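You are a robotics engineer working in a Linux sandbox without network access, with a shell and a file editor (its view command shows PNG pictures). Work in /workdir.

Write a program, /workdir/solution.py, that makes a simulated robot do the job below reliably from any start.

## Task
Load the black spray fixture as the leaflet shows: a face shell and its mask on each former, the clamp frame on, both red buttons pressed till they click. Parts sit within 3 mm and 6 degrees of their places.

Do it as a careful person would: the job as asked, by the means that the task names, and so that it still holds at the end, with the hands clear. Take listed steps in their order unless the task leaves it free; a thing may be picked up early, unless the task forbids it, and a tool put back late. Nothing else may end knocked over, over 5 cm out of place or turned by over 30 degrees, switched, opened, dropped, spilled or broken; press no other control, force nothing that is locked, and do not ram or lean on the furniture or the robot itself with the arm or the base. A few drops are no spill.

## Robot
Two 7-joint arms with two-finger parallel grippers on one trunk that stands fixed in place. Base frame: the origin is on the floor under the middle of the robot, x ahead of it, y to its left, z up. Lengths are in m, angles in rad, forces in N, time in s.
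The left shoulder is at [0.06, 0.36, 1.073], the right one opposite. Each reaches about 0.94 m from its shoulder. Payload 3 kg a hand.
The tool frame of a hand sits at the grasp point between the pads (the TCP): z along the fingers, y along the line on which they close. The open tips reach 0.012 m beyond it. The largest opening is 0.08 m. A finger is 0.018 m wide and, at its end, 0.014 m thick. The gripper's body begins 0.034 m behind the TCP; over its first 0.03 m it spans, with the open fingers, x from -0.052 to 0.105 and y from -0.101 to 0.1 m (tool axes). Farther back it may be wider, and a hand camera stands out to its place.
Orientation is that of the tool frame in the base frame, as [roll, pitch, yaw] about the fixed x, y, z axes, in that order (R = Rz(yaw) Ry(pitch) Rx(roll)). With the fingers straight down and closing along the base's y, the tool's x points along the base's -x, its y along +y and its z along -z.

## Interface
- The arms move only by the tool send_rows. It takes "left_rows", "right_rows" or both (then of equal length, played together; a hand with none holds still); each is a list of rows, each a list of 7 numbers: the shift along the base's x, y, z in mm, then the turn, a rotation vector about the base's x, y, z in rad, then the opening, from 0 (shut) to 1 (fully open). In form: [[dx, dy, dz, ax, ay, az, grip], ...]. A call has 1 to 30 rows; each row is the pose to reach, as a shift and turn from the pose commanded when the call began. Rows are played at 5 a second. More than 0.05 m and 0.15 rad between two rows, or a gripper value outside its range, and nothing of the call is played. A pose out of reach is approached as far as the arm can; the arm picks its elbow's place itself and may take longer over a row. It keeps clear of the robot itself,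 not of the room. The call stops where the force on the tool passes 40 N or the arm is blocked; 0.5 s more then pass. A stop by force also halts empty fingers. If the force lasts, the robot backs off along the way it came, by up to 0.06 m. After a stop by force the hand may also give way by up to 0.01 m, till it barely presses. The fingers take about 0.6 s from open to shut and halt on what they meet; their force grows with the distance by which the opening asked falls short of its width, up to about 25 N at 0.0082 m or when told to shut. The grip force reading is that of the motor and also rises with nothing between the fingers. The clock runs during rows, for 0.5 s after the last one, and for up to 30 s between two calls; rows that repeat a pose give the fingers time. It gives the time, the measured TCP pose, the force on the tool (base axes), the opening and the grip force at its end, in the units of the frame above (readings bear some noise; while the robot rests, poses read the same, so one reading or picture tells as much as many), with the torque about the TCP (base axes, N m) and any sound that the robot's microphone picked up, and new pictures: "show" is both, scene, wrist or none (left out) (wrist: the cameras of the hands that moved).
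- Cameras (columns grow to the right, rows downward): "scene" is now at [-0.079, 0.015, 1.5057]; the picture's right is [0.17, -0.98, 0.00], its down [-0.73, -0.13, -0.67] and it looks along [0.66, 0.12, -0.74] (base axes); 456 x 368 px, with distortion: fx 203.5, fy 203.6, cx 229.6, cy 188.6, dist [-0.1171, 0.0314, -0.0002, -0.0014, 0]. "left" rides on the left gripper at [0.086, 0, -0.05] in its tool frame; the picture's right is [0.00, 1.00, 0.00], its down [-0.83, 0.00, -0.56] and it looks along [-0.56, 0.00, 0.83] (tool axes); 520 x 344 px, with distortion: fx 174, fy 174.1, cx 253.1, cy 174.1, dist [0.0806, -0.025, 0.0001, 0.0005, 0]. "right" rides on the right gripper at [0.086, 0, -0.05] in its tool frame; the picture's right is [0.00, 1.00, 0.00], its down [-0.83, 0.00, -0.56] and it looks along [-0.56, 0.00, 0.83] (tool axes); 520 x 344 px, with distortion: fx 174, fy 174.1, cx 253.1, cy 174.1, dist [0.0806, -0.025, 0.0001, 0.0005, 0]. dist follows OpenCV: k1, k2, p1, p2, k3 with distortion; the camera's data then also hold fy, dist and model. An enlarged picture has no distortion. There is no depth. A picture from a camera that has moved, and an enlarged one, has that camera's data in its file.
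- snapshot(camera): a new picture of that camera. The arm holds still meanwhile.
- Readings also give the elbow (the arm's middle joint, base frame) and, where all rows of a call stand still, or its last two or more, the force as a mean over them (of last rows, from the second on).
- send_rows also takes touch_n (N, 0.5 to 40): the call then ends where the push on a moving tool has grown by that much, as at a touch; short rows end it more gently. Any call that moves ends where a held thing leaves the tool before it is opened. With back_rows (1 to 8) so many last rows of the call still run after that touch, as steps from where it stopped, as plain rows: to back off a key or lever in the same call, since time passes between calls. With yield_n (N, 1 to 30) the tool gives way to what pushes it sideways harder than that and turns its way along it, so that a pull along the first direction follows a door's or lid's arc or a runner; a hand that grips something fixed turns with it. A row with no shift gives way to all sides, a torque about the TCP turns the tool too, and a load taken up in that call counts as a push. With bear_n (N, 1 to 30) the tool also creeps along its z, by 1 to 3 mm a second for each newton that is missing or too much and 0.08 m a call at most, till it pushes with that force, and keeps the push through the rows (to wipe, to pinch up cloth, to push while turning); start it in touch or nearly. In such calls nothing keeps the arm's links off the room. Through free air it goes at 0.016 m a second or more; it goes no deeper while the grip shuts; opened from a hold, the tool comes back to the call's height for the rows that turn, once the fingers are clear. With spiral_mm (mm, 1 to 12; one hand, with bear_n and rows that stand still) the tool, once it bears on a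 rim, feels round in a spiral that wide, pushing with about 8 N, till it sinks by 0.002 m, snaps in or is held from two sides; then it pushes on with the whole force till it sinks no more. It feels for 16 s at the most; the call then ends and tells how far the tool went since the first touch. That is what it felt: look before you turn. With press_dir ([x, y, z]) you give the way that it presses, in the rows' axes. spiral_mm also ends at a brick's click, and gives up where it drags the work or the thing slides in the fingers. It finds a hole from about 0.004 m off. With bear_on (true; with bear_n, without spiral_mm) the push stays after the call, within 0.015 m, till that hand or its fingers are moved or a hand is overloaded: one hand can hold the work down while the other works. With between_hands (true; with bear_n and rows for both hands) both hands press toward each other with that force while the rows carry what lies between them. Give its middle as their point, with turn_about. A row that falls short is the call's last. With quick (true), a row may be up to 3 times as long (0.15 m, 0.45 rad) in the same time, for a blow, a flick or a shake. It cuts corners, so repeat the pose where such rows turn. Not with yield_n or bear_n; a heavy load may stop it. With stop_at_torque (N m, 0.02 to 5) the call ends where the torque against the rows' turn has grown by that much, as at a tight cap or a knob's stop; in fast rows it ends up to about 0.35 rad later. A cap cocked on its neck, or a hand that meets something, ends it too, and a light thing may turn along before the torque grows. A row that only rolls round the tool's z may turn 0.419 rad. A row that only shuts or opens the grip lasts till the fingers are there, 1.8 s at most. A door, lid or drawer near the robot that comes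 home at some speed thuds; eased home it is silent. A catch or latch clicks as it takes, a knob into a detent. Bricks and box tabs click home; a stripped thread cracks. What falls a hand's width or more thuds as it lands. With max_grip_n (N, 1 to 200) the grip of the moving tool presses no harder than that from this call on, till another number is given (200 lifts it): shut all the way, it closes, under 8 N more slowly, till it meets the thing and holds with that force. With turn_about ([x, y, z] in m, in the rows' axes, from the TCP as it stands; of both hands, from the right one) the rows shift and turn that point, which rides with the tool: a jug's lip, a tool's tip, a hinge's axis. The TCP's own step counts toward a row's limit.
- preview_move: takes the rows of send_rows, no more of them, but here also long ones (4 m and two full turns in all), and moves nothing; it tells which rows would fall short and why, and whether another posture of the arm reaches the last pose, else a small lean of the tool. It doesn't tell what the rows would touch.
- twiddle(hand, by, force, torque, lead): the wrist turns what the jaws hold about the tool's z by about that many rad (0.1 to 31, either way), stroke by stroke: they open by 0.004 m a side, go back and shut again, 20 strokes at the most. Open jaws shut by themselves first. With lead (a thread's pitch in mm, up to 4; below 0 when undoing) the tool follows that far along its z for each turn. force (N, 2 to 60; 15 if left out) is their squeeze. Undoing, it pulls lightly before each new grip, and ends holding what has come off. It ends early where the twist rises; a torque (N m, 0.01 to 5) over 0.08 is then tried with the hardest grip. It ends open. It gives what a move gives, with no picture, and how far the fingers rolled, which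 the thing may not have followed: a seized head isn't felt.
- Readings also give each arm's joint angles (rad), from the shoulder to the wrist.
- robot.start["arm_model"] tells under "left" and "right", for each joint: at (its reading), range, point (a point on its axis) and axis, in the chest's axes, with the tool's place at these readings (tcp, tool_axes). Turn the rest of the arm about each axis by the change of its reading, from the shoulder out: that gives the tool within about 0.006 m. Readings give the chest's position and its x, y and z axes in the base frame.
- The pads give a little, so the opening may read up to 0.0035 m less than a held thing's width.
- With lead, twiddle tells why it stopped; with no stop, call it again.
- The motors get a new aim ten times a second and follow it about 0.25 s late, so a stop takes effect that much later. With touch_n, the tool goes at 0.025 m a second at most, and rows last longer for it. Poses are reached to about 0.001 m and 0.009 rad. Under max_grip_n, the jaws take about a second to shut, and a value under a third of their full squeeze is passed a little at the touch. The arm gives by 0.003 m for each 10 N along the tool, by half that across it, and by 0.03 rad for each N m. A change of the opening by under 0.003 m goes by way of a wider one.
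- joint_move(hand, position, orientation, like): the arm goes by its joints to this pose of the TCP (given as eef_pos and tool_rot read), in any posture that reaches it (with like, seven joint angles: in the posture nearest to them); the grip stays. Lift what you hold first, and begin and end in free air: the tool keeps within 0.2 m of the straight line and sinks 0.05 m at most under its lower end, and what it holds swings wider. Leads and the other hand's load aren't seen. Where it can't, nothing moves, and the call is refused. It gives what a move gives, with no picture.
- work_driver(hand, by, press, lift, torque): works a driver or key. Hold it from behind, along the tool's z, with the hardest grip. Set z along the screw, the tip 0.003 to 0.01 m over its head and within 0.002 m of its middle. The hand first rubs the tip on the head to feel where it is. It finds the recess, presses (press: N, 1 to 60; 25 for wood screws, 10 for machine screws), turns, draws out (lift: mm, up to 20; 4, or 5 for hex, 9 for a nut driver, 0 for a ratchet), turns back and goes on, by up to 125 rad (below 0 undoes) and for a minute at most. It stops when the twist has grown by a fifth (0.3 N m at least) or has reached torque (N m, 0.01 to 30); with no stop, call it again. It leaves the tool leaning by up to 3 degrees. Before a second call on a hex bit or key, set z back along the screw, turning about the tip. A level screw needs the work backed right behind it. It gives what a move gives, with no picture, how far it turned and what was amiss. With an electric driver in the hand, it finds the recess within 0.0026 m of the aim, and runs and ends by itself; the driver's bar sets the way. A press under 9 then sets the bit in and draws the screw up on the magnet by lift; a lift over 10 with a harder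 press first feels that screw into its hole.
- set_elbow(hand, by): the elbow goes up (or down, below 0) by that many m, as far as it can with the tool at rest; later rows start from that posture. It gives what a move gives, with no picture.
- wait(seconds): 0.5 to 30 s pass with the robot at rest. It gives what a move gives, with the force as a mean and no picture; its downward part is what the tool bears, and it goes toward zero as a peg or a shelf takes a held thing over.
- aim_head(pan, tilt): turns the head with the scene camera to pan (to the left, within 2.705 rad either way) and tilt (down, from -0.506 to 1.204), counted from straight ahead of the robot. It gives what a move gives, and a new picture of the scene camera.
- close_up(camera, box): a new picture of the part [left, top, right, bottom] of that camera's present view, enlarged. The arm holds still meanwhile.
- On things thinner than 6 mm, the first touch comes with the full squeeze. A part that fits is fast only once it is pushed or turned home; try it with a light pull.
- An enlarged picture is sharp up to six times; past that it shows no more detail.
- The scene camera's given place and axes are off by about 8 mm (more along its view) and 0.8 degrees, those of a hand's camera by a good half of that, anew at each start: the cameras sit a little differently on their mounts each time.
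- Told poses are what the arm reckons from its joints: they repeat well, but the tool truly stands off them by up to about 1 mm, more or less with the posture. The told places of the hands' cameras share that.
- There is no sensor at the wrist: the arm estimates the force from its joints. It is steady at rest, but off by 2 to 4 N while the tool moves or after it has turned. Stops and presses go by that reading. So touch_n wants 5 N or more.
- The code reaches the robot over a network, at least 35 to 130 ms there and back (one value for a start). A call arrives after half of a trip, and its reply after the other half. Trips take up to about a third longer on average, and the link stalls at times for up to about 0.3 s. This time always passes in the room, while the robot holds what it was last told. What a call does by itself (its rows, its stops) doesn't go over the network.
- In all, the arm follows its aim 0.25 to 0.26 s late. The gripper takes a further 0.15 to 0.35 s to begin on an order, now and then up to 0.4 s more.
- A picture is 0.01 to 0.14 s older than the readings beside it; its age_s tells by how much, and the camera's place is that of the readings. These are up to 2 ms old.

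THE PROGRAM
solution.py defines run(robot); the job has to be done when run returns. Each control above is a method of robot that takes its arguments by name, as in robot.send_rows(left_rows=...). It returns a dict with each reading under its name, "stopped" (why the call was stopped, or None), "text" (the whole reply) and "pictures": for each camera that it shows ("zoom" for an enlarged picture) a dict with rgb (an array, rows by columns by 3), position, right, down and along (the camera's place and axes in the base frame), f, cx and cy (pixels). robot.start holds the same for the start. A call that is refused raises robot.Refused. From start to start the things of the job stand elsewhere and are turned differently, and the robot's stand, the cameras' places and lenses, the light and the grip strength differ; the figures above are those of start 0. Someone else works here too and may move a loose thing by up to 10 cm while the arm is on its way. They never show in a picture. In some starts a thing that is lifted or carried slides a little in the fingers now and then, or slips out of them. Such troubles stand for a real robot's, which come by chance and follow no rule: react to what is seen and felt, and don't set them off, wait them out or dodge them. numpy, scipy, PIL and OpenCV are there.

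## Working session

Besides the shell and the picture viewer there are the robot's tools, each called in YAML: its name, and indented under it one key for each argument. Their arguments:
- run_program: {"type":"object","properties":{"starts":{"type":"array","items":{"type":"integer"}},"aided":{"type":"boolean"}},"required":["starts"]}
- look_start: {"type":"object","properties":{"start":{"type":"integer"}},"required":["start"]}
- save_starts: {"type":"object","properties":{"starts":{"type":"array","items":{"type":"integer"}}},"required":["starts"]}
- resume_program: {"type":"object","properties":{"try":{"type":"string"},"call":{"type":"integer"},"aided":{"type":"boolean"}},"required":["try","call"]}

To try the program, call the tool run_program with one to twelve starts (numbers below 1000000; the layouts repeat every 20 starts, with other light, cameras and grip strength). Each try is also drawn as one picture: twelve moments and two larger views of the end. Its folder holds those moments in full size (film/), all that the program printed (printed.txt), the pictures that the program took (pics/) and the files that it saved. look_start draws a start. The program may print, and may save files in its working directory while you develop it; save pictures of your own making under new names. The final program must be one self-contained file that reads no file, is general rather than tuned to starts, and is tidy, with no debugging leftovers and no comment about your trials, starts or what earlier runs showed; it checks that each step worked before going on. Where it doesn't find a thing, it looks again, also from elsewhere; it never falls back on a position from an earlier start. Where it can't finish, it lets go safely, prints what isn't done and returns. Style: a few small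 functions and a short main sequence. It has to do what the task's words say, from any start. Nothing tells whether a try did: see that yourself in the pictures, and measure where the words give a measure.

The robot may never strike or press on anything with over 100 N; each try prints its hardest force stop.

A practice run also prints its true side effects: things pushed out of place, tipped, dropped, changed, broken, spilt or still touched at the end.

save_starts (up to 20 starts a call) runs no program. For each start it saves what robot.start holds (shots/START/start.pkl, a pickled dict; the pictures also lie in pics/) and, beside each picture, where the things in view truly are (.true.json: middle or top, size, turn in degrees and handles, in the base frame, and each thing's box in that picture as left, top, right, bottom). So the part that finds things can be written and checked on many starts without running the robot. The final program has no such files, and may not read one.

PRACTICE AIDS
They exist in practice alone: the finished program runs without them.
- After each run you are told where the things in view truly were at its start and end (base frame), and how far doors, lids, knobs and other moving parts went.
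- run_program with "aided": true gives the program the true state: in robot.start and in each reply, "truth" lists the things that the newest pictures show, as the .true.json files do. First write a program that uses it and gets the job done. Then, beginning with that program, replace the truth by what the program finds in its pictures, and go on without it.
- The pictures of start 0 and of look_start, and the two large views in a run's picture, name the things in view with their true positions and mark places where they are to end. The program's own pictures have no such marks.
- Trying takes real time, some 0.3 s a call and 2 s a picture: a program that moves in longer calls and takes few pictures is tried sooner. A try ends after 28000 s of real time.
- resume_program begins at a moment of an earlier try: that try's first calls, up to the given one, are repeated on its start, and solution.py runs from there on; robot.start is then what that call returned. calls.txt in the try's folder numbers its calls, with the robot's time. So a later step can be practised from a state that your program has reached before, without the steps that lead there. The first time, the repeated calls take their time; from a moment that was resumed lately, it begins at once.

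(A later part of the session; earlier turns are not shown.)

```bash
cd /workdir/dev; cat src/f_handle.py src/g_job.py
```

```text
# ---------------------------------------------------------------- handling

GAP = 7 * MM                 # how much wider than a part the open jaws stand
MEETING = (0.45, 0, 0.96)    # where the hands pass a part
PLAY = np.array([3 * MM, 1.5 * MM, 2 * MM, 0.006, 0.05, 0.02])     # of a part between the pads, in the hand's frame


@dataclass(eq=False)
class Hold:
    """A way to take a part from its origin to a goal; hand is the hand's pose in the part's frame."""
    arm: Arm
    part: Part
    grasp: Grasp
    hand: np.ndarray
    origin: np.ndarray
    goal: np.ndarray
    shut: bool = False


def awkwardness(bench, arm, part, hand, opening):
    """The cost of a hand pose at a part, from the room round the hand and the arm's posture."""
    if not arm.reaches(hand):
        return np.inf
    bulk = hand_bulk(opening)
    room = min(apply(hand, bulk.corners)[:, 2].min() - bench.on_bench(0, 0)[2, 3],
               clearance(bulk, hand, bench.things(but=part)), clearance(bulk, hand, bench.furniture) / 4 - 1.5 * MM)
    if room < 0:
        return np.inf
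    return (3 * max(0, 1 - room / (4 * MM)) + 2 * max(0, 0.25 - arm.roll_margin(hand))
            + 10 * max(0, arm.stretch(hand) - 0.62) + 0.15 * abs(yaw_of(hand)))


def choose(bench, parts, goals, use, last):
    """The best way to take one of these parts to one of these goals, or None; the last choice is favoured."""
    best, least = None, np.inf
    for grasp, part, arm in product(sorted(parts[0].kind.grasps, key=lambda g: g.flaw), parts, bench.arms):
        cost = grasp.flaw + 0.3 * (apart(part.pose, arm.at) > 0.3)
        cost -= 1.5 * (last is not None and (arm, part, grasp) == (last.arm, last.part, last.grasp))
        if grasp.use <= use and cost < least:
            cost += awkwardness(bench, arm, part, part.pose @ grasp.pose, grasp.width + GAP)
            for goal in goals:
                if cost < least and (total := cost + awkwardness(bench, arm, part, goal @ grasp.pose, grasp.width + GAP)) < least:
                    best, least = Hold(arm, part, grasp, grasp.pose, part.pose, goal), total
    return best


def approach(bench, parts, goals, use):
    """Bring a hand just over one of the parts, looking at it on the way; None if no grasp for that use will do."""
    hold, low = None, False
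    for _ in range(8):
        hold = choose(bench, parts, goals, use, hold)
        if hold is None:
            return None
        arm, part, hand = hold.arm, hold.part, hold.part.pose @ hold.hand
        bench.hold = hold
        over = apart(inv(hand) @ arm.at, np.eye(4)) < 15 * MM and norm((arm.at - hand)[:3, :3]) < 0.3
        if over and low:
            return hold
        park(bench, *(a for a in bench.arms if a is not arm))
        arm.opening, low = min(hold.grasp.width + GAP, FULL_OPENING), over
        if low:
            arm.go(backed(hand, 24 * MM), step=5 * MM, touch_n=12)
        else:
            travel(bench, arm, backed(hand, 75 * MM))
        views = views_of(bench, arm, part.kind, around(part.kind, part.pose, 20 * MM))
        seen = spot(bench, views, part.kind, part.pose, 16 * MM, bench.things(but=part))
        if seen is None:
            raise Trouble(f"a {part.kind.name} is not where it was")
        if apart(seen, part.pose) < 7 * MM:     # an error of the overview, which its neighbours share
            for other in bench.parts:
                if other is not part and not other.seated and apart(other.pose, seen) < 0.16:
                    other.pose = pose((*(seen - part.pose)[:2, 3], 0)) @ other.pose
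        part.pose = seen
    raise Trouble("the hand did not get over a part")


def grip(hold):
    """Lower the hand round the part and shut it."""
    arm, hand = hold.arm, hold.part.pose @ hold.hand
    arm.go(backed(hand, 20 * MM), step=8 * MM)
    if not arm.move(hand, step=2.5 * MM, touch_n=6):
        if (inv(hand) @ arm.at)[2, 3] > 8 * MM:
            raise Trouble(f"a finger met something beside the {hold.part.kind.name}")
        arm.go(backed(arm.at, MM))
    arm.jaws(0)
    if abs(arm.width - hold.grasp.width) > 5 * MM:
        raise Trouble(f"the grip missed the {hold.part.kind.name}")
    hold.hand, hold.shut = backed(hold.hand, (inv(hand) @ arm.at)[2, 3]), True


def carry(bench, hold, goal):
    """Take the held part to a pose, no higher on the way than the things under it demand."""
    arm, cell, origin = hold.arm, 4 * MM, bench.fixture[:2, 3] - 1.0
    heights = np.full((500, 500), bench.on_bench(0, 0, 19 * MM)[2, 3])     # over mat and paint masks too

    def cells(points):
        return tuple(((points[:, :2] - origin) / cell).astype(int).T)

    for shape, T in bench.things(but=hold.part):
        np.maximum.at(heights, cells(apply(T, shape.points)), apply(T, shape.points)[:, 2])
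    heights = maximum_filter(heights, 7)
    outline = hold.part.kind.shape.points
    load = np.vstack([apply(inv(hold.hand), np.vstack([outline, outline * (0.5, 0.5, 1)])), hand_bulk(arm.width).points])
    hands = [arm.at, *arm.path(arm.at, route(bench, arm, goal @ hold.hand), 15 * MM)]
    lows = [T[2, 3] + (heights[cells(apply(T, load))] - apply(T, load)[:, 2]).max() + 5 * MM for T in hands]
    arm.go(*(raised(T, z - T[2, 3]) for T, z in zip(hands, maximum_filter(lows, 3))), goal @ hold.hand, step=16 * MM)


def measure(bench, hold):
    """See how the held part lies to the fixture and correct the grasp to suit; gives the largest change."""
    arm, part, kind = hold.arm, hold.part, hold.part.kind
    guess = arm.at @ inv(hold.hand)
    views = views_of(bench, arm, kind, np.vstack([around(kind, guess, 8 * MM), patch(hold.goal, 0.05, 0.045)]))
    for view in views:
        others = bench.seated() + [(kind.shape, guess)]
        seen, found = locate(FIXTURE, [view], bench.fixture, (1.5 * MM, MM, 0.003, 0.004), others=others)
        if found < 0.4:
            raise Trouble("the fixture is not in view")
        view.pose = bench.fixture @ inv(seen) @ view.pose

    def held(x):
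        return arm.at @ nudge(x) @ inv(hold.hand)

    small, large = (fit(kind.shape, views, lambda x: [inv(v.pose) @ held(x) for v in views], play, widths)[0]
                    for play, widths in ((PLAY, WIDTHS), (PLAY * (2, 1, 2, 3, 3, 5), (6, 5, 4, 3, *WIDTHS))))
    slid = match(views[0], kind.shape, held(large)) > match(views[0], kind.shape, held(small)) + 0.08
    hold.hand = hold.hand @ inv(nudge(large if slid else small))
    part.pose = arm.at @ inv(hold.hand)
    if match(views[0], kind.shape, part.pose) < 0.5:
        raise Trouble(f"the {kind.name} is not in the hand as it was gripped")
    return kind.shape.moved(guess, part.pose)


def lower(hold):
    """Push the lined-up part down to its seat; tells whether it got there."""
    arm, stroke = hold.arm, hold.part.kind.stroke
    home = hold.goal @ hold.hand
    if arm.move(raised(home, stroke - 5 * MM), step=1.2 * MM, touch_n=8):
        arm.move(raised(home, -1.5 * MM), step=2.5 * MM, touch_n=12)
    return (arm.at - home)[2, 3] < 2 * MM


def release(hold):
    hold.part.pose, hold.shut = hold.arm.at @ inv(hold.hand), False
    hold.arm.jaws(hold.grasp.width + GAP)
    hold.arm.go(backed(hold.arm.at, 35 * MM), step=8 * MM)


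def seat(bench, hold):
    """Carry the held part over its place, line it up and put it on."""
    arm, kind = hold.arm, hold.part.kind
    hover = raised(hold.goal, kind.stroke + 7 * MM)
    carry(bench, hold, hover)
    for _ in range(6):
        if measure(bench, hold) < 2.5 * MM:
            arm.settle(raised(hover, -4.5 * MM) @ hold.hand, kind.shape.radius)
            if lower(hold):
                return release(hold)
        arm.go(raised(arm.at, (hover @ hold.hand - arm.at)[2, 3]), hover @ hold.hand, step=4 * MM)
    raise Trouble(f"the {kind.name} did not go on")


def set_down(bench, hold):
    """Put the held part down at its goal on the bench."""
    carry(bench, hold, raised(hold.goal, 16 * MM))
    hold.arm.move(raised(hold.goal, -6 * MM) @ hold.hand, step=2 * MM, touch_n=6)
    release(hold)


def hand_over(bench, hold, place):
    """Pass a part that is held from below to the other hand; gives that hand's hold, bound for the place."""
    giver, part = hold.arm, hold.part
    taker, side = next(a for a in bench.arms if a is not giver), np.sign(giver.shoulder[1])

    def cost(grasp):      # the less that the hands are twisted against each other, the easier for their wrists
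        hand = inv(hold.hand) @ grasp.pose
        room = clearance(hand_bulk(grasp.width + GAP), hand, [(hand_shape(round(giver.width / MM)), np.eye(4))])
        return grasp.flaw + 10 * grasp.use + 100 * (room < 2 * MM) - hand[0, 0]

    grasp = min(part.kind.grasps, key=cost)
    x, y = (inv(hold.hand) @ grasp.pose)[:2, 0]
    give = pose(MEETING, -np.arctan2(y, x) / 2, (-side * SQUARE, 0))
    take = give @ inv(hold.hand) @ grasp.pose
    taken = Hold(taker, part, grasp, grasp.pose, *[place @ pose(yaw=-yaw_of(grasp.pose))] * 2)
    taker.opening = min(grasp.width + GAP, FULL_OPENING)
    for arm, hand in ((giver, give), (taker, take)):
        aside = backed(hand, 0.14)
        travel(bench, arm, pose(aside[:3, 3], yaw_of(aside)))
        arm.go(aside, backed(hand, 0.04 * (arm is taker)))
    guess = giver.at @ inv(hold.hand)
    views = [arm.look(around(part.kind, guess, 15 * MM)) for arm in (giver, taker)]
    part.pose, _ = locate(part.kind.shape, views, guess, (4 * MM, 3 * MM, 0.1, 0.15), (5, 4, 3, 3, *WIDTHS))
    grip(taken)
    bench.hold = taken
    giver.jaws(hold.grasp.width + GAP)
    giver.go(backed(give, 0.04), backed(give, 0.14), step=0.02)
    park(bench, giver)
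    taker.go(pose(taker.at[:3, 3]))
    return taken


def press(bench, button):
    """Push a button down with the shut fingertips till it has clicked."""
    arm = min(bench.arms, key=lambda a: apart(a.at, button.pose))
    top = pose(apply(button.pose, (0, 0, 34 * MM)), yaw_of(arm.at))
    arm.jaws(0)
    travel(bench, arm, raised(top, 10 * MM))
    for force in (18, 32):
        arm.settle(raised(top, 4 * MM), 0)
        arm.move(raised(top, -6 * MM - force * 0.4 * MM), step=1.2 * MM, touch_n=force)
        arm.go(raised(top, 20 * MM), step=0.01)
        if sum(a.clicks for a in bench.arms) > sum(p.seated and p.kind is BUTTON for p in bench.parts):
            return
    raise Trouble("a button did not click")


# ---------------------------------------------------------------- the job

def relay_goals(kind, place):
    """Poses at a place from which a part drops flat, with the grasps to use; upright ones first."""
    yield [place], SEATING
    for tilt in (0, 0.4, np.pi, np.pi - 0.4, 0.8, np.pi - 0.8, np.pi - 1.2, SQUARE):
        ways = [0] if tilt in FLAT else np.arange(8) * np.pi / 4
        goals = [place @ pose(yaw=yaw) @ pose(tilt=(tilt * np.cos(way), tilt * np.sin(way))) for way in ways for yaw in range(-2, 4)]
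        yield [raised(T, place[2, 3] - apply(T, kind.shape.corners)[:, 2].min()) for T in goals], FLIPPING


def relay(bench, parts):
    """Put one of the parts down in the open, if possible upright, so that it can be taken to its place."""
    kind = parts[0].kind
    place = free_spot(bench, kind)
    for goals, use in relay_goals(kind, place):
        if hold := approach(bench, parts, goals, use):
            grip(hold)
            set_down(bench, hand_over(bench, hold, place) if hold.grasp.use == FLIPPING else hold)
            hold.part.pose = flattened(bench, kind, hold.part.pose)
            return [hold.part]
    bench.forget(parts[0])
    raise Trouble(f"no hand can take the {kind.name}")


def fetch(bench, kind, y):
    """Bring a hand over a part that it can seat at this y. One that lies on the fixture goes first."""
    parts = [p for p in bench.loose(kind) if clearance(kind.shape, p.pose, [(FIXTURE, bench.fixture)]) < 20 * MM]
    parts = parts or bench.loose(kind)
    if not parts:
        raise Trouble(f"no {kind.name} was found")
    for _ in range(4):
        if hold := approach(bench, parts, bench.places(kind, y), SEATING):
            return hold
        parts = relay(bench, parts)
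    raise Trouble(f"no hand can take the {kind.name} to its place")


def put_on(bench, kind, y):
    """Put a part of this kind on its place, and see that it sits."""
    hold = fetch(bench, kind, y)
    grip(hold)
    seat(bench, hold)
    views = views_of(bench, hold.arm, kind, around(kind, hold.goal, 10 * MM))
    seen = spot(bench, views, kind, hold.goal, 4 * MM, bench.things(but=hold.part))
    if seen is None or not bench.sits(Part(kind, seen), y):
        raise Trouble(f"the {kind.name} does not sit right")
    hold.part.pose = hold.goal
    return hold.part


def load(bench, kind, y):
    """Do one step of the leaflet; tells whether a part had to be brought for it."""
    there = next((p for p in bench.loose(kind) if bench.sits(p, y)), None)
    part = there or put_on(bench, kind, y)
    if kind is BUTTON:
        press(bench, part)
    part.seated = True
    return there is None


def inspect(bench):
    """See from the head that the parts on the fixture are still there, but for shells under their masks."""
    park(bench, *bench.arms)
    view = bench.overlook(patch(bench.fixture, 0.07, 0.19))
    seated = [p for p in bench.parts if p.seated]
    for part in seated:
        covered = part.kind is SHELL and sum(apart(p.pose, part.pose) < 10 * MM for p in seated) > 1
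        if not covered and match(view, part.kind.shape, part.pose, bench.things(but=part), blur=MM) < 0.35:
            bench.forget(part)
            raise Trouble(f"a {part.kind.name} is no longer in its place")
    bench.latest = overview(bench, bench.overlook)


def let_go(bench):
    """Take the empty hands away, and put back what is held."""
    hold = bench.hold
    if hold:
        hold.shut &= hold.arm.width > 3 * MM
    busy = hold.arm if hold and hold.shut else None
    for arm in bench.arms:
        if arm is not busy and not is_parked(arm):
            arm.jaws(max(arm.opening, arm.width + GAP))
            arm.move(backed(arm.at, 35 * MM), step=0.01)
            park(bench, arm)
    if busy:
        hold.goal = hold.origin
        set_down(bench, hold)
        park(bench, busy)


def work(bench):
    """Do the steps in their order; after a mishap, let go and look for them anew."""
    mishaps = []      # how many steps were left at each
    while mishaps.count(len(bench.to_do())) < 8:
        try:
            if mishaps or any(map(bench.lacks, KINDS)):
                let_go(bench)
                review(bench)
            for kind, y in bench.to_do():
                if load(bench, kind, y):
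                    inspect(bench)
            return
        except (Trouble, bench.robot.Refused) as trouble:
            print("Trouble:", trouble)
            mishaps.append(len(bench.to_do()))
            if bench.hold:
                bench.hold.grasp.flaw += 1


def run(robot):
    bench = Bench(robot)
    try:
        park(bench, *bench.arms)
        find_fixture(bench)
        calibrate(bench)
        find_furniture(bench)
        survey(bench)
        work(bench)
        let_go(bench)
    except (Trouble, robot.Refused) as trouble:
        print("Giving up:", trouble)
    left = [kind.name for kind, _ in bench.to_do()]
    print("Not done: " + ", ".join(left) if left else "The fixture is loaded.")
```

```bash
cd /workdir/dev; cat src/b_vision.py src/c_arm.py src/d_bench.py
```

```text
# ---------------------------------------------------------------- seeing

WIDTHS = (2, 1.4, 1, 0.7, 0.5, 0.35, 0.25)


class View:
    """A picture with its camera's corrected pose, and the (shape, camera from shape) in the way."""

    def __init__(self, picture, correction=np.eye(4), blockers=()):
        self.rgb = picture["rgb"].astype(np.float32)
        self.size = np.array(self.rgb.shape[1::-1])
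        self.f, self.centre = picture["f"], np.array([picture["cx"], picture["cy"]])
        self.dist = picture.get("dist", (0, 0))[:2]
        self.told = pose(picture["position"])
        axes = np.array([picture[k] for k in ("right", "down", "along")]).T
        self.told[:3, :3] = Rotation.from_matrix(axes).as_matrix()
        self.pose, self.blockers = self.told @ correction, list(blockers)
        self.heed = np.ones((*self.rgb.shape[:2], 1), np.float32)

    def pixels(self, points):
        """Where points given in the camera's frame show."""
        xy = points[..., :2] / np.maximum(points[..., 2:], 1e-4)
        r2 = np.minimum((xy ** 2).sum(-1, keepdims=True), 3.5)
        return xy * (1 + self.dist[0] * r2 + self.dist[1] * r2 ** 2) * self.f + self.centre

    def in_sight(self, points, others):
        """Which points, given in the camera's frame, neither the blockers nor these other things hide."""
        things = [*self.blockers, *((shape, inv(self.pose) @ T) for shape, T in others)]
        return sum((shape.hides(inv(T)[:3, 3], apply(inv(T), points)) for shape, T in things), np.zeros(len(points))) == 0

    def project(self, shape, T, most, others=()):
        """Evenly spread visible edge samples of a shape at T (camera from shape): index, pixel, direction."""
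        i = shape.seen(inv(T)[:3, 3])
        uv = self.pixels(apply(T, shape.points[i]))
        i = i[((uv > 3) & (uv < self.size - 4)).all(1)]
        run = np.cumsum(shape.weight[i])
        if len(i):
            i = i[np.searchsorted(run, np.linspace(0, run[-1], min(most, len(i)), endpoint=False))]
        i = i[self.in_sight(apply(T, shape.points[i]), others)]
        uv = self.pixels(apply(T, shape.points[i]))
        return i, uv, unit(self.pixels(apply(T, shape.points[i] + 0.1 * MM * shape.tangent[i])) - uv)

    def compare(self, earlier):
        """Pay no heed to what is as it was in an earlier view."""
        now, then = (np.log(cv2.GaussianBlur(view.rgb, (0, 0), 2) + 12) for view in (self, earlier))
        change = norm(now - then - np.median(now - then, (0, 1)), axis=2, keepdims=True)
        self.heed[maximum_filter(change, 5) < 0.12] = 0

    def without(self, things):
        """This view, with less heed paid to the edges of known things."""
        view, heed = copy(self), np.ones_like(self.heed)
        for shape, T in things:
            T = inv(self.pose) @ T
            for uv in self.project(shape, T, len(shape.points))[1]:
                cv2.circle(heed, uv.round().astype(int), round(2 * MM * self.f / norm(T[:3, 3])), 0.45, -1)
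        view.heed = self.heed * heed
        return view

    def colour(self, shape, T, others):
        """The logarithms of red and of blue over green where a shape shows."""
        points = apply(inv(self.pose) @ T, shape.inside)
        uv = self.pixels(points[self.in_sight(points, others)])
        uv = uv[((uv > 0) & (uv < self.size - 1)).all(1)]
        if not len(uv):
            return np.full(2, np.inf)
        red, green, blue = np.log(sample(self.rgb, uv[None])[0] + 6).T
        return np.median([red - green, blue - green], axis=1)


def sample(image, uv):
    flat = uv.reshape(len(uv), -1, 2).astype(np.float32)
    return cv2.remap(image, flat, None, cv2.INTER_LINEAR).reshape(*uv.shape[:-1], -1)


def doubled(direction):
    dx, dy = direction.T
    return np.c_[dx * dx - dy * dy, 2 * dx * dy]


@lru_cache(8)
def edge_field(view, blur):
    """Per pixel the edge's direction as (cos, sin) of twice its angle, of length 1 where it is clear."""
    smooth = cv2.GaussianBlur(view.rgb, (0, 0), blur)
    gx, gy = (cv2.Sobel(smooth, cv2.CV_32F, k, 1 - k) * blur / 8 for k in (1, 0))
    faint = (0.015 * (smooth.mean(2) + 12)) ** 2
    field = np.dstack([(gy * gy - gx * gx).sum(2), (-2 * gx * gy).sum(2)])
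    return view.heed * field / ((gx * gx + gy * gy).sum(2) + faint)[..., None]


def search(view, shape, around, span, step, yaws, keep=1, tumble=np.eye(4)):
    """The poses within span (x, y) of a pose where the shape's edges best match an enlarged picture."""
    T, turns = inv(view.pose) @ around, [pose(yaw=yaw) @ tumble for yaw in yaws]
    field = edge_field(view, max(0.8, 0.5 * step * view.f / T[2, 3]))
    grid = np.stack(np.meshgrid(*(np.arange(-s, s + step, step) for s in span), 0), -1)[:, :, 0]
    lens = np.array([[view.f, 0, view.centre[0]], [0, view.f, view.centre[1]], [0, 0, 1]])
    shifts = (lens @ T[:3, :3] @ grid.reshape(-1, 3).T).astype(np.float32)
    scores = np.zeros((len(yaws), shifts.shape[1]))
    for score, turn in zip(scores, turns):
        i, _, direction = view.project(shape, T @ turn, 90)
        if len(i) > 15:
            points = (lens @ apply(T @ turn, shape.points[i]).T).astype(np.float32)
            u, v, w = (np.add.outer(shift, point) for shift, point in zip(shifts, points))
            met = cv2.remap(field, u / w, v / w, cv2.INTER_NEAREST)
            score[:] = met.reshape(len(u), -1) @ doubled(direction).ravel().astype(np.float32) / len(i)
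    best = scores.max(0).reshape(grid.shape[:2])
    peaks = np.flatnonzero(best == cv2.dilate(best, np.ones((9, 9))))
    peaks = peaks[np.argsort(-best.ravel()[peaks])][:keep]
    return [(best.flat[k], around @ pose(grid.reshape(-1, 3)[k]) @ turns[scores[:, k].argmax()]) for k in peaks]


def edges_across(view, uv, direction, reach):
    """Offsets (pixels) and strengths (0 to 1) of the edges met along each sample's normal."""
    steps, normal = np.arange(-reach - 3, reach + 4), direction[:, ::-1] * [1, -1]
    grid = (uv[:, None, None] + steps[:, None, None] * normal[:, None, None]
            + np.arange(-3, 4, 1.5)[:, None] * direction[:, None, None])
    profile = sample(view.rgb, grid.clip(0, view.size - 1)).mean(2)
    slope = norm(gaussian_filter1d(profile, 0.9, 1, order=1), axis=2)
    before, here, after = slope[:, 2:-4], slope[:, 3:-3], slope[:, 4:-2]
    offset = steps[3:-3] + np.clip(0.5 * (before - after) / (before - 2 * here + after - 1e-9), -0.5, 0.5)
    contrast = here / (profile[:, 3:-3].mean(2) + 12)
    return offset, ((here > before) & (here >= after)) * contrast ** 2 / (contrast ** 2 + 0.025 ** 2)


def fit(shape, views, placed, sigma, widths=WIDTHS, others=()):
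    """Find the x, within about sigma of 0, for which placed(x) (camera from shape, for each view)
    lays the shape on the pictures' edges. Edges count within the falling widths (mm).
    Also gives the share of the shape's edges that were found."""
    x, prior = np.zeros(len(sigma)), np.diag(np.array(sigma) ** -2.0)
    for width in np.array(widths) * MM:
        moved, rows = [placed(x + d) for d in 1e-5 * np.eye(len(x))], []
        for k, (view, T) in enumerate(zip(views, placed(x))):
            i, uv, direction = view.project(shape, T, 600, others)
            if len(i) > 10:
                scale = apply(T, shape.points[i])[:, 2:] / view.f
                normal = direction[:, ::-1] * [1, -1] * scale
                slopes = [((view.pixels(apply(m[k], shape.points[i])) - uv) * normal).sum(1) / 1e-5 for m in moved]
                offset, strength = edges_across(view, uv, direction, int(np.clip(2.5 * width / scale.mean(), 4, 50)))
                rows.append((np.transpose(slopes), offset * scale, strength, np.maximum(width, 0.7 * scale)))
        if not rows:
            return x, 0.0
        dx = np.zeros(len(x))
        for _ in range(8):
            H, g, found = prior.copy(), -prior @ x, []
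            for J, offset, strength, spread in rows:
                pull = strength * np.exp(-0.5 * ((offset - (J @ dx)[:, None]) / spread) ** 2)
                total = pull.sum(1)
                found.append(total / (total + 0.2))
                weighted = J.T * found[-1] / spread[:, 0] ** 2 * min(0.25, 12 / len(J))
                H, g = H + weighted @ J, g + weighted @ ((pull * offset).sum(1) / (total + 1e-9))
            dx = np.linalg.solve(H, g)
        x = x + dx
    return x, np.concatenate(found).mean()


def locate(shape, views, guess, sigma, widths=WIDTHS, others=()):
    """Refine a pose; sigma is its doubt across and along z (m) and in tilt and yaw (rad)."""
    x, found = fit(shape, views, lambda x: [inv(v.pose) @ guess @ nudge(x) for v in views],
                   np.repeat(sigma, (2, 1, 2, 1)), widths, others)
    return guess @ nudge(x), found


def match(view, shape, T, others=(), blur=0.5 * MM):
    """How well the picture's edges run along those of the shape at T, up to 1."""
    T = inv(view.pose) @ T
    i, uv, direction = view.project(shape, T, 400, others)
    if len(i) < 15:
        return 0.0
    field = edge_field(view, max(1.0, round(2 * blur * view.f / T[2, 3]) / 2))
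    return (sample(field, uv[None])[0] * doubled(direction)).sum(1).mean()


def zoom(robot, name, wide, points, correction, blockers=()):
    """An enlarged view of these points; wide is the camera's whole view as it stands."""
    uv = wide.pixels(apply(inv(wide.pose), points)).clip(0, wide.size)
    middle = (uv.min(0) + uv.max(0)) / 2
    half = np.clip(np.ptp(uv, axis=0) / 2 + 2, wide.size / 12, wide.size / 2)
    middle = middle.clip(half, wide.size - half)
    box = [int(v) for v in (*(middle - half), *(middle + half))]
    return View(robot.close_up(camera=name, box=box)["pictures"]["zoom"], correction, blockers)


def patch(T, dx, dy, dz=25 * MM):
    """The corners of a box that stands on a pose."""
    return apply(T, [(s * dx, t * dy, z) for s in BOTH for t in BOTH for z in (0, dz)])


# ---------------------------------------------------------------- arms

FULL_OPENING = 0.08
WRIST_RISE, WRIST_SETBACK, ARM_REACH = 0.207, 0.088, 0.705


class Arm:
    """One arm, with its hand's measured pose (at), the opening asked of its jaws, and its camera."""

    def __init__(self, robot, side):
        self.robot, self.side = robot, side
        model = robot.start["arm_model"][side]
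        self.shoulder = np.add(robot.start["chest position"], model["point"][0])
        self.senses = np.sign(model["axis"])[[0, 6], 2]      # of the first and the last joint, about z
        self.roll_range = np.sort(np.multiply(model["range"][6], self.senses[1]))
        self.opening, self.clicks = FULL_OPENING, 0
        self.read(robot.start)
        self.wide = View(robot.start["pictures"][side])
        self.mount, self.correction = inv(self.at) @ self.wide.told, np.eye(4)

    def read(self, reply):
        self.at = pose(reply[self.side + "_eef_pos"])
        self.at[:3, :3] = Rotation.from_euler("xyz", reply[self.side + "_tool_rot"]).as_matrix() * [-1, 1, -1]
        self.width, self.force = reply[self.side + "_gripper_width"], np.array(reply[self.side + "_ft_force"])
        self.reply = reply
        self.clicks += any(sound in reply["text"] for sound in ("click", "snap")) - ("pop" in reply["text"])

    def roll(self, T):
        """The bearing of a pose from the shoulder, and the wrist's roll that it needs."""
        dx, dy, _ = T[:3, 3] - self.shoulder
        bearing, middle = np.arctan2(dy, dx), self.roll_range.mean()
        return bearing, middle + wrap(yaw_of(T) - bearing - middle)

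    def roll_margin(self, T):
        return np.ptp(self.roll_range) / 2 - abs(self.roll(T)[1] - self.roll_range.mean())

    def stretch(self, T):
        """The distance from the shoulder to the wrist."""
        dx, dy, dz = apply(T, (0, 0, WRIST_RISE)) - self.shoulder
        return np.hypot(np.hypot(dx, dy) - WRIST_SETBACK, dz)

    def reaches(self, T):
        return 0.24 < self.stretch(T) < ARM_REACH and self.roll_margin(T) > -0.25 and T[2, 2] > 0.6

    def path(self, start, goals, step):
        """Poses at most a step apart that lead through the goals, turning the way the wrist can."""
        stops = [np.r_[T[:3, 3], sum(self.roll(T)), tilt_of(T)] for T in (start, *goals)]
        poses = []
        for a, b in zip(stops, stops[1:]):
            count = int(max(norm((b - a)[:3]) / step, norm((b - a)[3:]) / 0.13)) + 1
            poses += [pose(v[:3], v[3], v[4:]) for v in np.linspace(a, b, count + 1)[1:]]
        return poses

    def send(self, poses, **options):
        """Play the poses as rows; tells whether the hand got to the last one."""
        rows = [[*((T - self.at)[:3, 3] / MM), *Rotation.from_matrix(T[:3, :3] @ self.at[:3, :3].T).as_rotvec(),
                 self.opening / FULL_OPENING] for T in poses]
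        self.read(self.robot.send_rows(**{self.side + "_rows": np.array(rows).tolist()}, **options))
        return not self.reply["stopped"] and norm((self.at - poses[-1])[:3, 3]) < 10 * MM

    def move(self, *goals, step=0.035, **options):
        """Go through the goals; False if the move was stopped or keeps falling short."""
        poses = self.path(self.at, goals, step)
        for first in range(0, len(poses), 22):
            leg = poses[first:first + 22]
            if not self.send(leg, **options):
                if self.reply["stopped"] or not self.send(self.path(self.at, leg[-1:], step)[:22], **options):
                    return False
        return True

    def go(self, *goals, **options):
        if not self.move(*goals, **options):
            raise Trouble(f"the {self.side} arm was stopped ({self.reply['stopped']})")

    def settle(self, goal, radius):
        """Go to a nearby pose, taking up what the joints fall short by at this radius round the hand."""
        for _ in range(5):
            self.go(goal, step=4 * MM, touch_n=12)
            miss = inv(self.at) @ goal
            if norm(miss[:2, 3]) + abs(yaw_of(miss)) * radius < 0.9 * MM:
                return

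    def jaws(self, opening):
        self.opening = min(opening, FULL_OPENING)
        self.move(self.at)

    def straighten(self):
        """Swing the elbow into the upright plane through the hand, which stays where it is."""
        position, orientation, like = (list(self.reply[self.side + k]) for k in ("_eef_pos", "_tool_rot", "_joint angles"))
        first, last = (self.senses * self.roll(self.at)).tolist()
        like[::2] = first, 0, 0, last
        self.read(self.robot.joint_move(hand=self.side, position=position, orientation=orientation, like=like))

    def look(self, points):
        """An enlarged view of these points from the hand's camera."""
        self.wide.pose = self.at @ self.mount @ self.correction
        fingers = (hand_shape(round(self.width / MM)), inv(self.mount @ self.correction))
        return zoom(self.robot, self.side, self.wide, points, self.correction, [fingers])


# ---------------------------------------------------------------- the bench

FIRST_LOOK = pose((0.57, 0.05, 0.762))     # the middle of the arms' common reach, at bench height
CRUISE = FIRST_LOOK[2, 3] + 0.085          # a height of the TCP that clears the loaded fixture


@dataclass(eq=False)
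class Part:
    kind: Kind
    pose: np.ndarray
    seated: bool = False


class Bench:
    """The robot and what it knows of the things before it."""

    def __init__(self, robot):
        self.robot = robot
        self.arms = [Arm(robot, "left"), Arm(robot, "right")]
        self.head, self.head_correction = None, np.eye(4)
        self.fixture, self.furniture, self.parts = None, [], []
        self.latest = ()       # the overview after the last step that worked
        self.hold = None       # the latest that a hand went for
        self.traces = []       # loose parts as they were seen earlier
        self.searched = {}     # places, for each kind and stage of a hunt that has not ended yet

    def on_bench(self, x, y, height=0.0, yaw=0.0):
        """A pose beside the fixture, at a height over the bench."""
        return self.fixture @ pose((x, y, height - 12 * MM), yaw)

    def floor(self, T):
        """The height of what lies under a pose: a tray's floor, the mat before the fixture, or the bench."""
        x, y, _ = apply(inv(self.fixture), T[:3, 3])
        in_tray = any((abs(inv(p.pose) @ T)[:2, 3] < p.kind.shape.half).all() for p in self.parts if p.kind in TRAYS)
        return self.on_bench(0, 0, 4 * MM if in_tray else 3 * MM if x < -0.07 and y > -0.19 else 0)[2, 3]

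    def places(self, kind, y):
        """The poses in which a part is seated at this y."""
        return [self.fixture @ pose((0, y * MM, kind.seat), 2 * np.pi * k / kind.symmetry) for k in range(kind.symmetry)]

    def sits(self, part, y):
        return any(part.kind.shape.moved(T, part.pose) < 3.5 * MM for T in self.places(part.kind, y))

    def to_do(self):
        return [(kind, y) for kind, y in STEPS if not any(p.seated and p.kind is kind and self.sits(p, y) for p in self.parts)]

    def loose(self, kind):
        return [p for p in self.parts if p.kind is kind and not p.seated]

    def lacks(self, kind):
        return sum(p.kind is kind for p in self.parts) < kind.count

    def forget(self, *parts):
        self.parts, self.traces = [p for p in self.parts if p not in parts], [*parts, *self.traces]

    def things(self, but=None):
        return [(FIXTURE, self.fixture)] + [(p.kind.shape, p.pose) for p in self.parts if p is not but]

    def seated(self, but=None):
        return [(p.kind.shape, p.pose) for p in self.parts if p.seated and p is not but]

    def overlook(self, points):
        """An enlarged view of these points from the head."""
        self.head.pose = self.head.told @ self.head_correction
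        return zoom(self.robot, "scene", self.head, points, self.head_correction)


def clearance(shape, T, things):
    """The room between a shape and the nearest of these things, at least."""
    return min((min(other.gap(apply(inv(where) @ T, shape.points)), shape.gap(apply(inv(T) @ where, other.points)))
                for other, where in things), default=1.0)


def rest_pose(arm):
    return pose(arm.shoulder + (0.27, np.sign(arm.shoulder[1]) * 0.12, 0.05))


def route(bench, arm, goal, height=0.0):
    """The stops on a way to a pose that crosses at no less than this height, clear of booth and leaflet."""
    start, end = (raised(T, max(0, height - T[2, 3])) for T in (arm.at, goal))
    hub = np.array([*(arm.shoulder[:2] * (1, 0.5) + (0.42, 0)), min(start[2, 3], end[2, 3])])
    turned = [[], [pose(end[:3, 3], yaw_of(start))], [pose(start[:3, 3], yaw_of(end))],
              [pose(hub, yaw_of(start)), pose(hub, yaw_of(end))]]

    def room(via):
        poses = arm.path(start, [*via, end], 0.04)
        if not all(map(arm.reaches, poses[:-1])):
            return -1.0
        return min(20 * MM, *(clearance(hand_bulk(FULL_OPENING), T, bench.furniture) for T in poses))

    return start, *max(turned, key=room), end, goal


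def travel(bench, arm, goal):
    """Take the empty hand to a pose, over everything on the bench; beside furniture with the elbow drawn in."""
    if goal[2, 3] < CRUISE + 0.05 and clearance(hand_bulk(FULL_OPENING), goal, bench.furniture) < 0.12:
        arm.go(*route(bench, arm, raised(goal, 0.1), CRUISE))
        arm.straighten()
        arm.go(goal, step=0.02)
    else:
        arm.go(*route(bench, arm, goal, CRUISE))


def is_parked(arm):
    return norm((arm.at - rest_pose(arm))[:3, 3]) < 0.02


def park(bench, *arms):
    for arm in arms:
        if not is_parked(arm):
            travel(bench, arm, pose((0.42, np.sign(arm.shoulder[1]) * 0.27, 1.02)))
            arm.go(rest_pose(arm), step=0.045)
            arm.straighten()


def find_fixture(bench):
    """Turn the head to the bench and find the fixture roughly."""
    for pan, tilt in ((0.1, 0.83), (0.3, 0.7), (-0.1, 0.95)):
        bench.head = View(bench.robot.aim_head(pan=pan, tilt=tilt)["pictures"]["scene"])
        view = bench.overlook(patch(FIRST_LOOK, 0.25, 0.4))
        guesses = search(view, FIXTURE, FIRST_LOOK, (0.2, 0.25), 4 * MM, np.radians(np.arange(-16, 17, 2)), 3)
        fits = [locate(FIXTURE, [view], T, (0.01, 0.02, 0.02, 0.03), (5, 4, 3, 2, 1.5, 1)) for _, T in guesses]
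        T, found = max(fits, key=lambda f: f[1])
        if found > 0.55:
            ray = T[:3, 3] - view.pose[:3, 3]
            bench.fixture = pose(T[:3, 3] + ray * (FIRST_LOOK - T)[2, 3] / ray[2], yaw_of(T))
            return
    raise Trouble("the fixture was not found")


def find_furniture(bench):
    """Find the fume booth and the leaflet, which the hands have to keep clear of."""
    bench.furniture = []
    for shape, around, span, turn in ((BOOTH, bench.on_bench(-0.05, 0.5), (0.15, 0.15), 0),
                                      (LEAFLET, bench.on_bench(0.26, -0.08), (0.14, 0.22), 24)):
        view = bench.overlook(np.vstack([apply(around, shape.corners + c) for c in patch(np.eye(4), *span, 0)]))
        guesses = search(view, shape, around, span, 5 * MM, np.radians(np.arange(-turn, turn + 1, 2)), 3)
        score = partial(match, view, shape, blur=2 * MM)
        T = max((locate(shape, [view], T, (0.01, 0.001, 0.002, 0.002 + turn / 800), (6, 4, 3, 2))[0] for _, T in guesses), key=score)
        if score(T) < 0.3:
            raise Trouble("the booth or the leaflet was not found")
        bench.furniture.append((shape, T))


def calibrate(bench):
    """View the fixture from several sides to find its pose and how each camera sits on its mount."""
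    views, cameras = [], []
    for number, arm in enumerate(bench.arms):
        side = np.sign(arm.shoulder[1])
        for y, yaw, pitch, roll in ((-0.03, 0, 0, 0), (0.05, 1.2, 0, 0), (0.12, 0, 0.4, 0),
                                    (0.05, 0, 0, 0.35), (0.05, -1.2, 0, 0)):
            middle = bench.fixture @ pose((0, y * side, 0))
            travel(bench, arm, middle @ pose((-0.02, 0, 0), yaw * side, (roll * side, pitch)) @ pose((0, 0, 0.135)))
            views.append(arm.look(patch(middle, 0.07, 0.13)))
            cameras.append(number)
            if len(views) == 1:
                yaws = np.radians(np.arange(-4, 5))
                bench.fixture = search(views[0], FIXTURE, bench.fixture, (0.04, 0.04), 2 * MM, yaws)[0][1]
        park(bench, arm)
    guess, mount = bench.fixture, [5 * MM] * 3 + [0.01] * 3

    def placed(x):
        return [inv(v.told @ nudge(x[6 + 6 * k:])) @ guess @ nudge(x) for v, k in zip(views, cameras)]

    x, found = fit(FIXTURE, views, placed, [0.01] * 3 + [1e-4, 1e-4, 0.02] + 2 * mount,
                   (7, 6, 5, 4, 3, 2, 1.5, 1, 0.7, 0.5, 0.4))
    if found < 0.55:
        raise Trouble("the hand cameras do not show the fixture")
    bench.fixture = guess @ nudge(x)
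    for number, arm in enumerate(bench.arms):
        arm.correction = nudge(x[6 + 6 * number:])
    view = bench.overlook(patch(bench.fixture, 0.1, 0.21))
    rough = search(view, FIXTURE, bench.fixture, (0.05, 0.05), 3 * MM, np.radians(np.arange(-3, 4)))[0][1]
    seen, _ = locate(FIXTURE, [view], rough, (0.01, 0.02, 0.02, 0.02), (4, 3, 2, 1.5, 1, 0.7, 0.5))
    bench.head_correction = inv(view.told) @ bench.fixture @ inv(seen) @ view.pose
```

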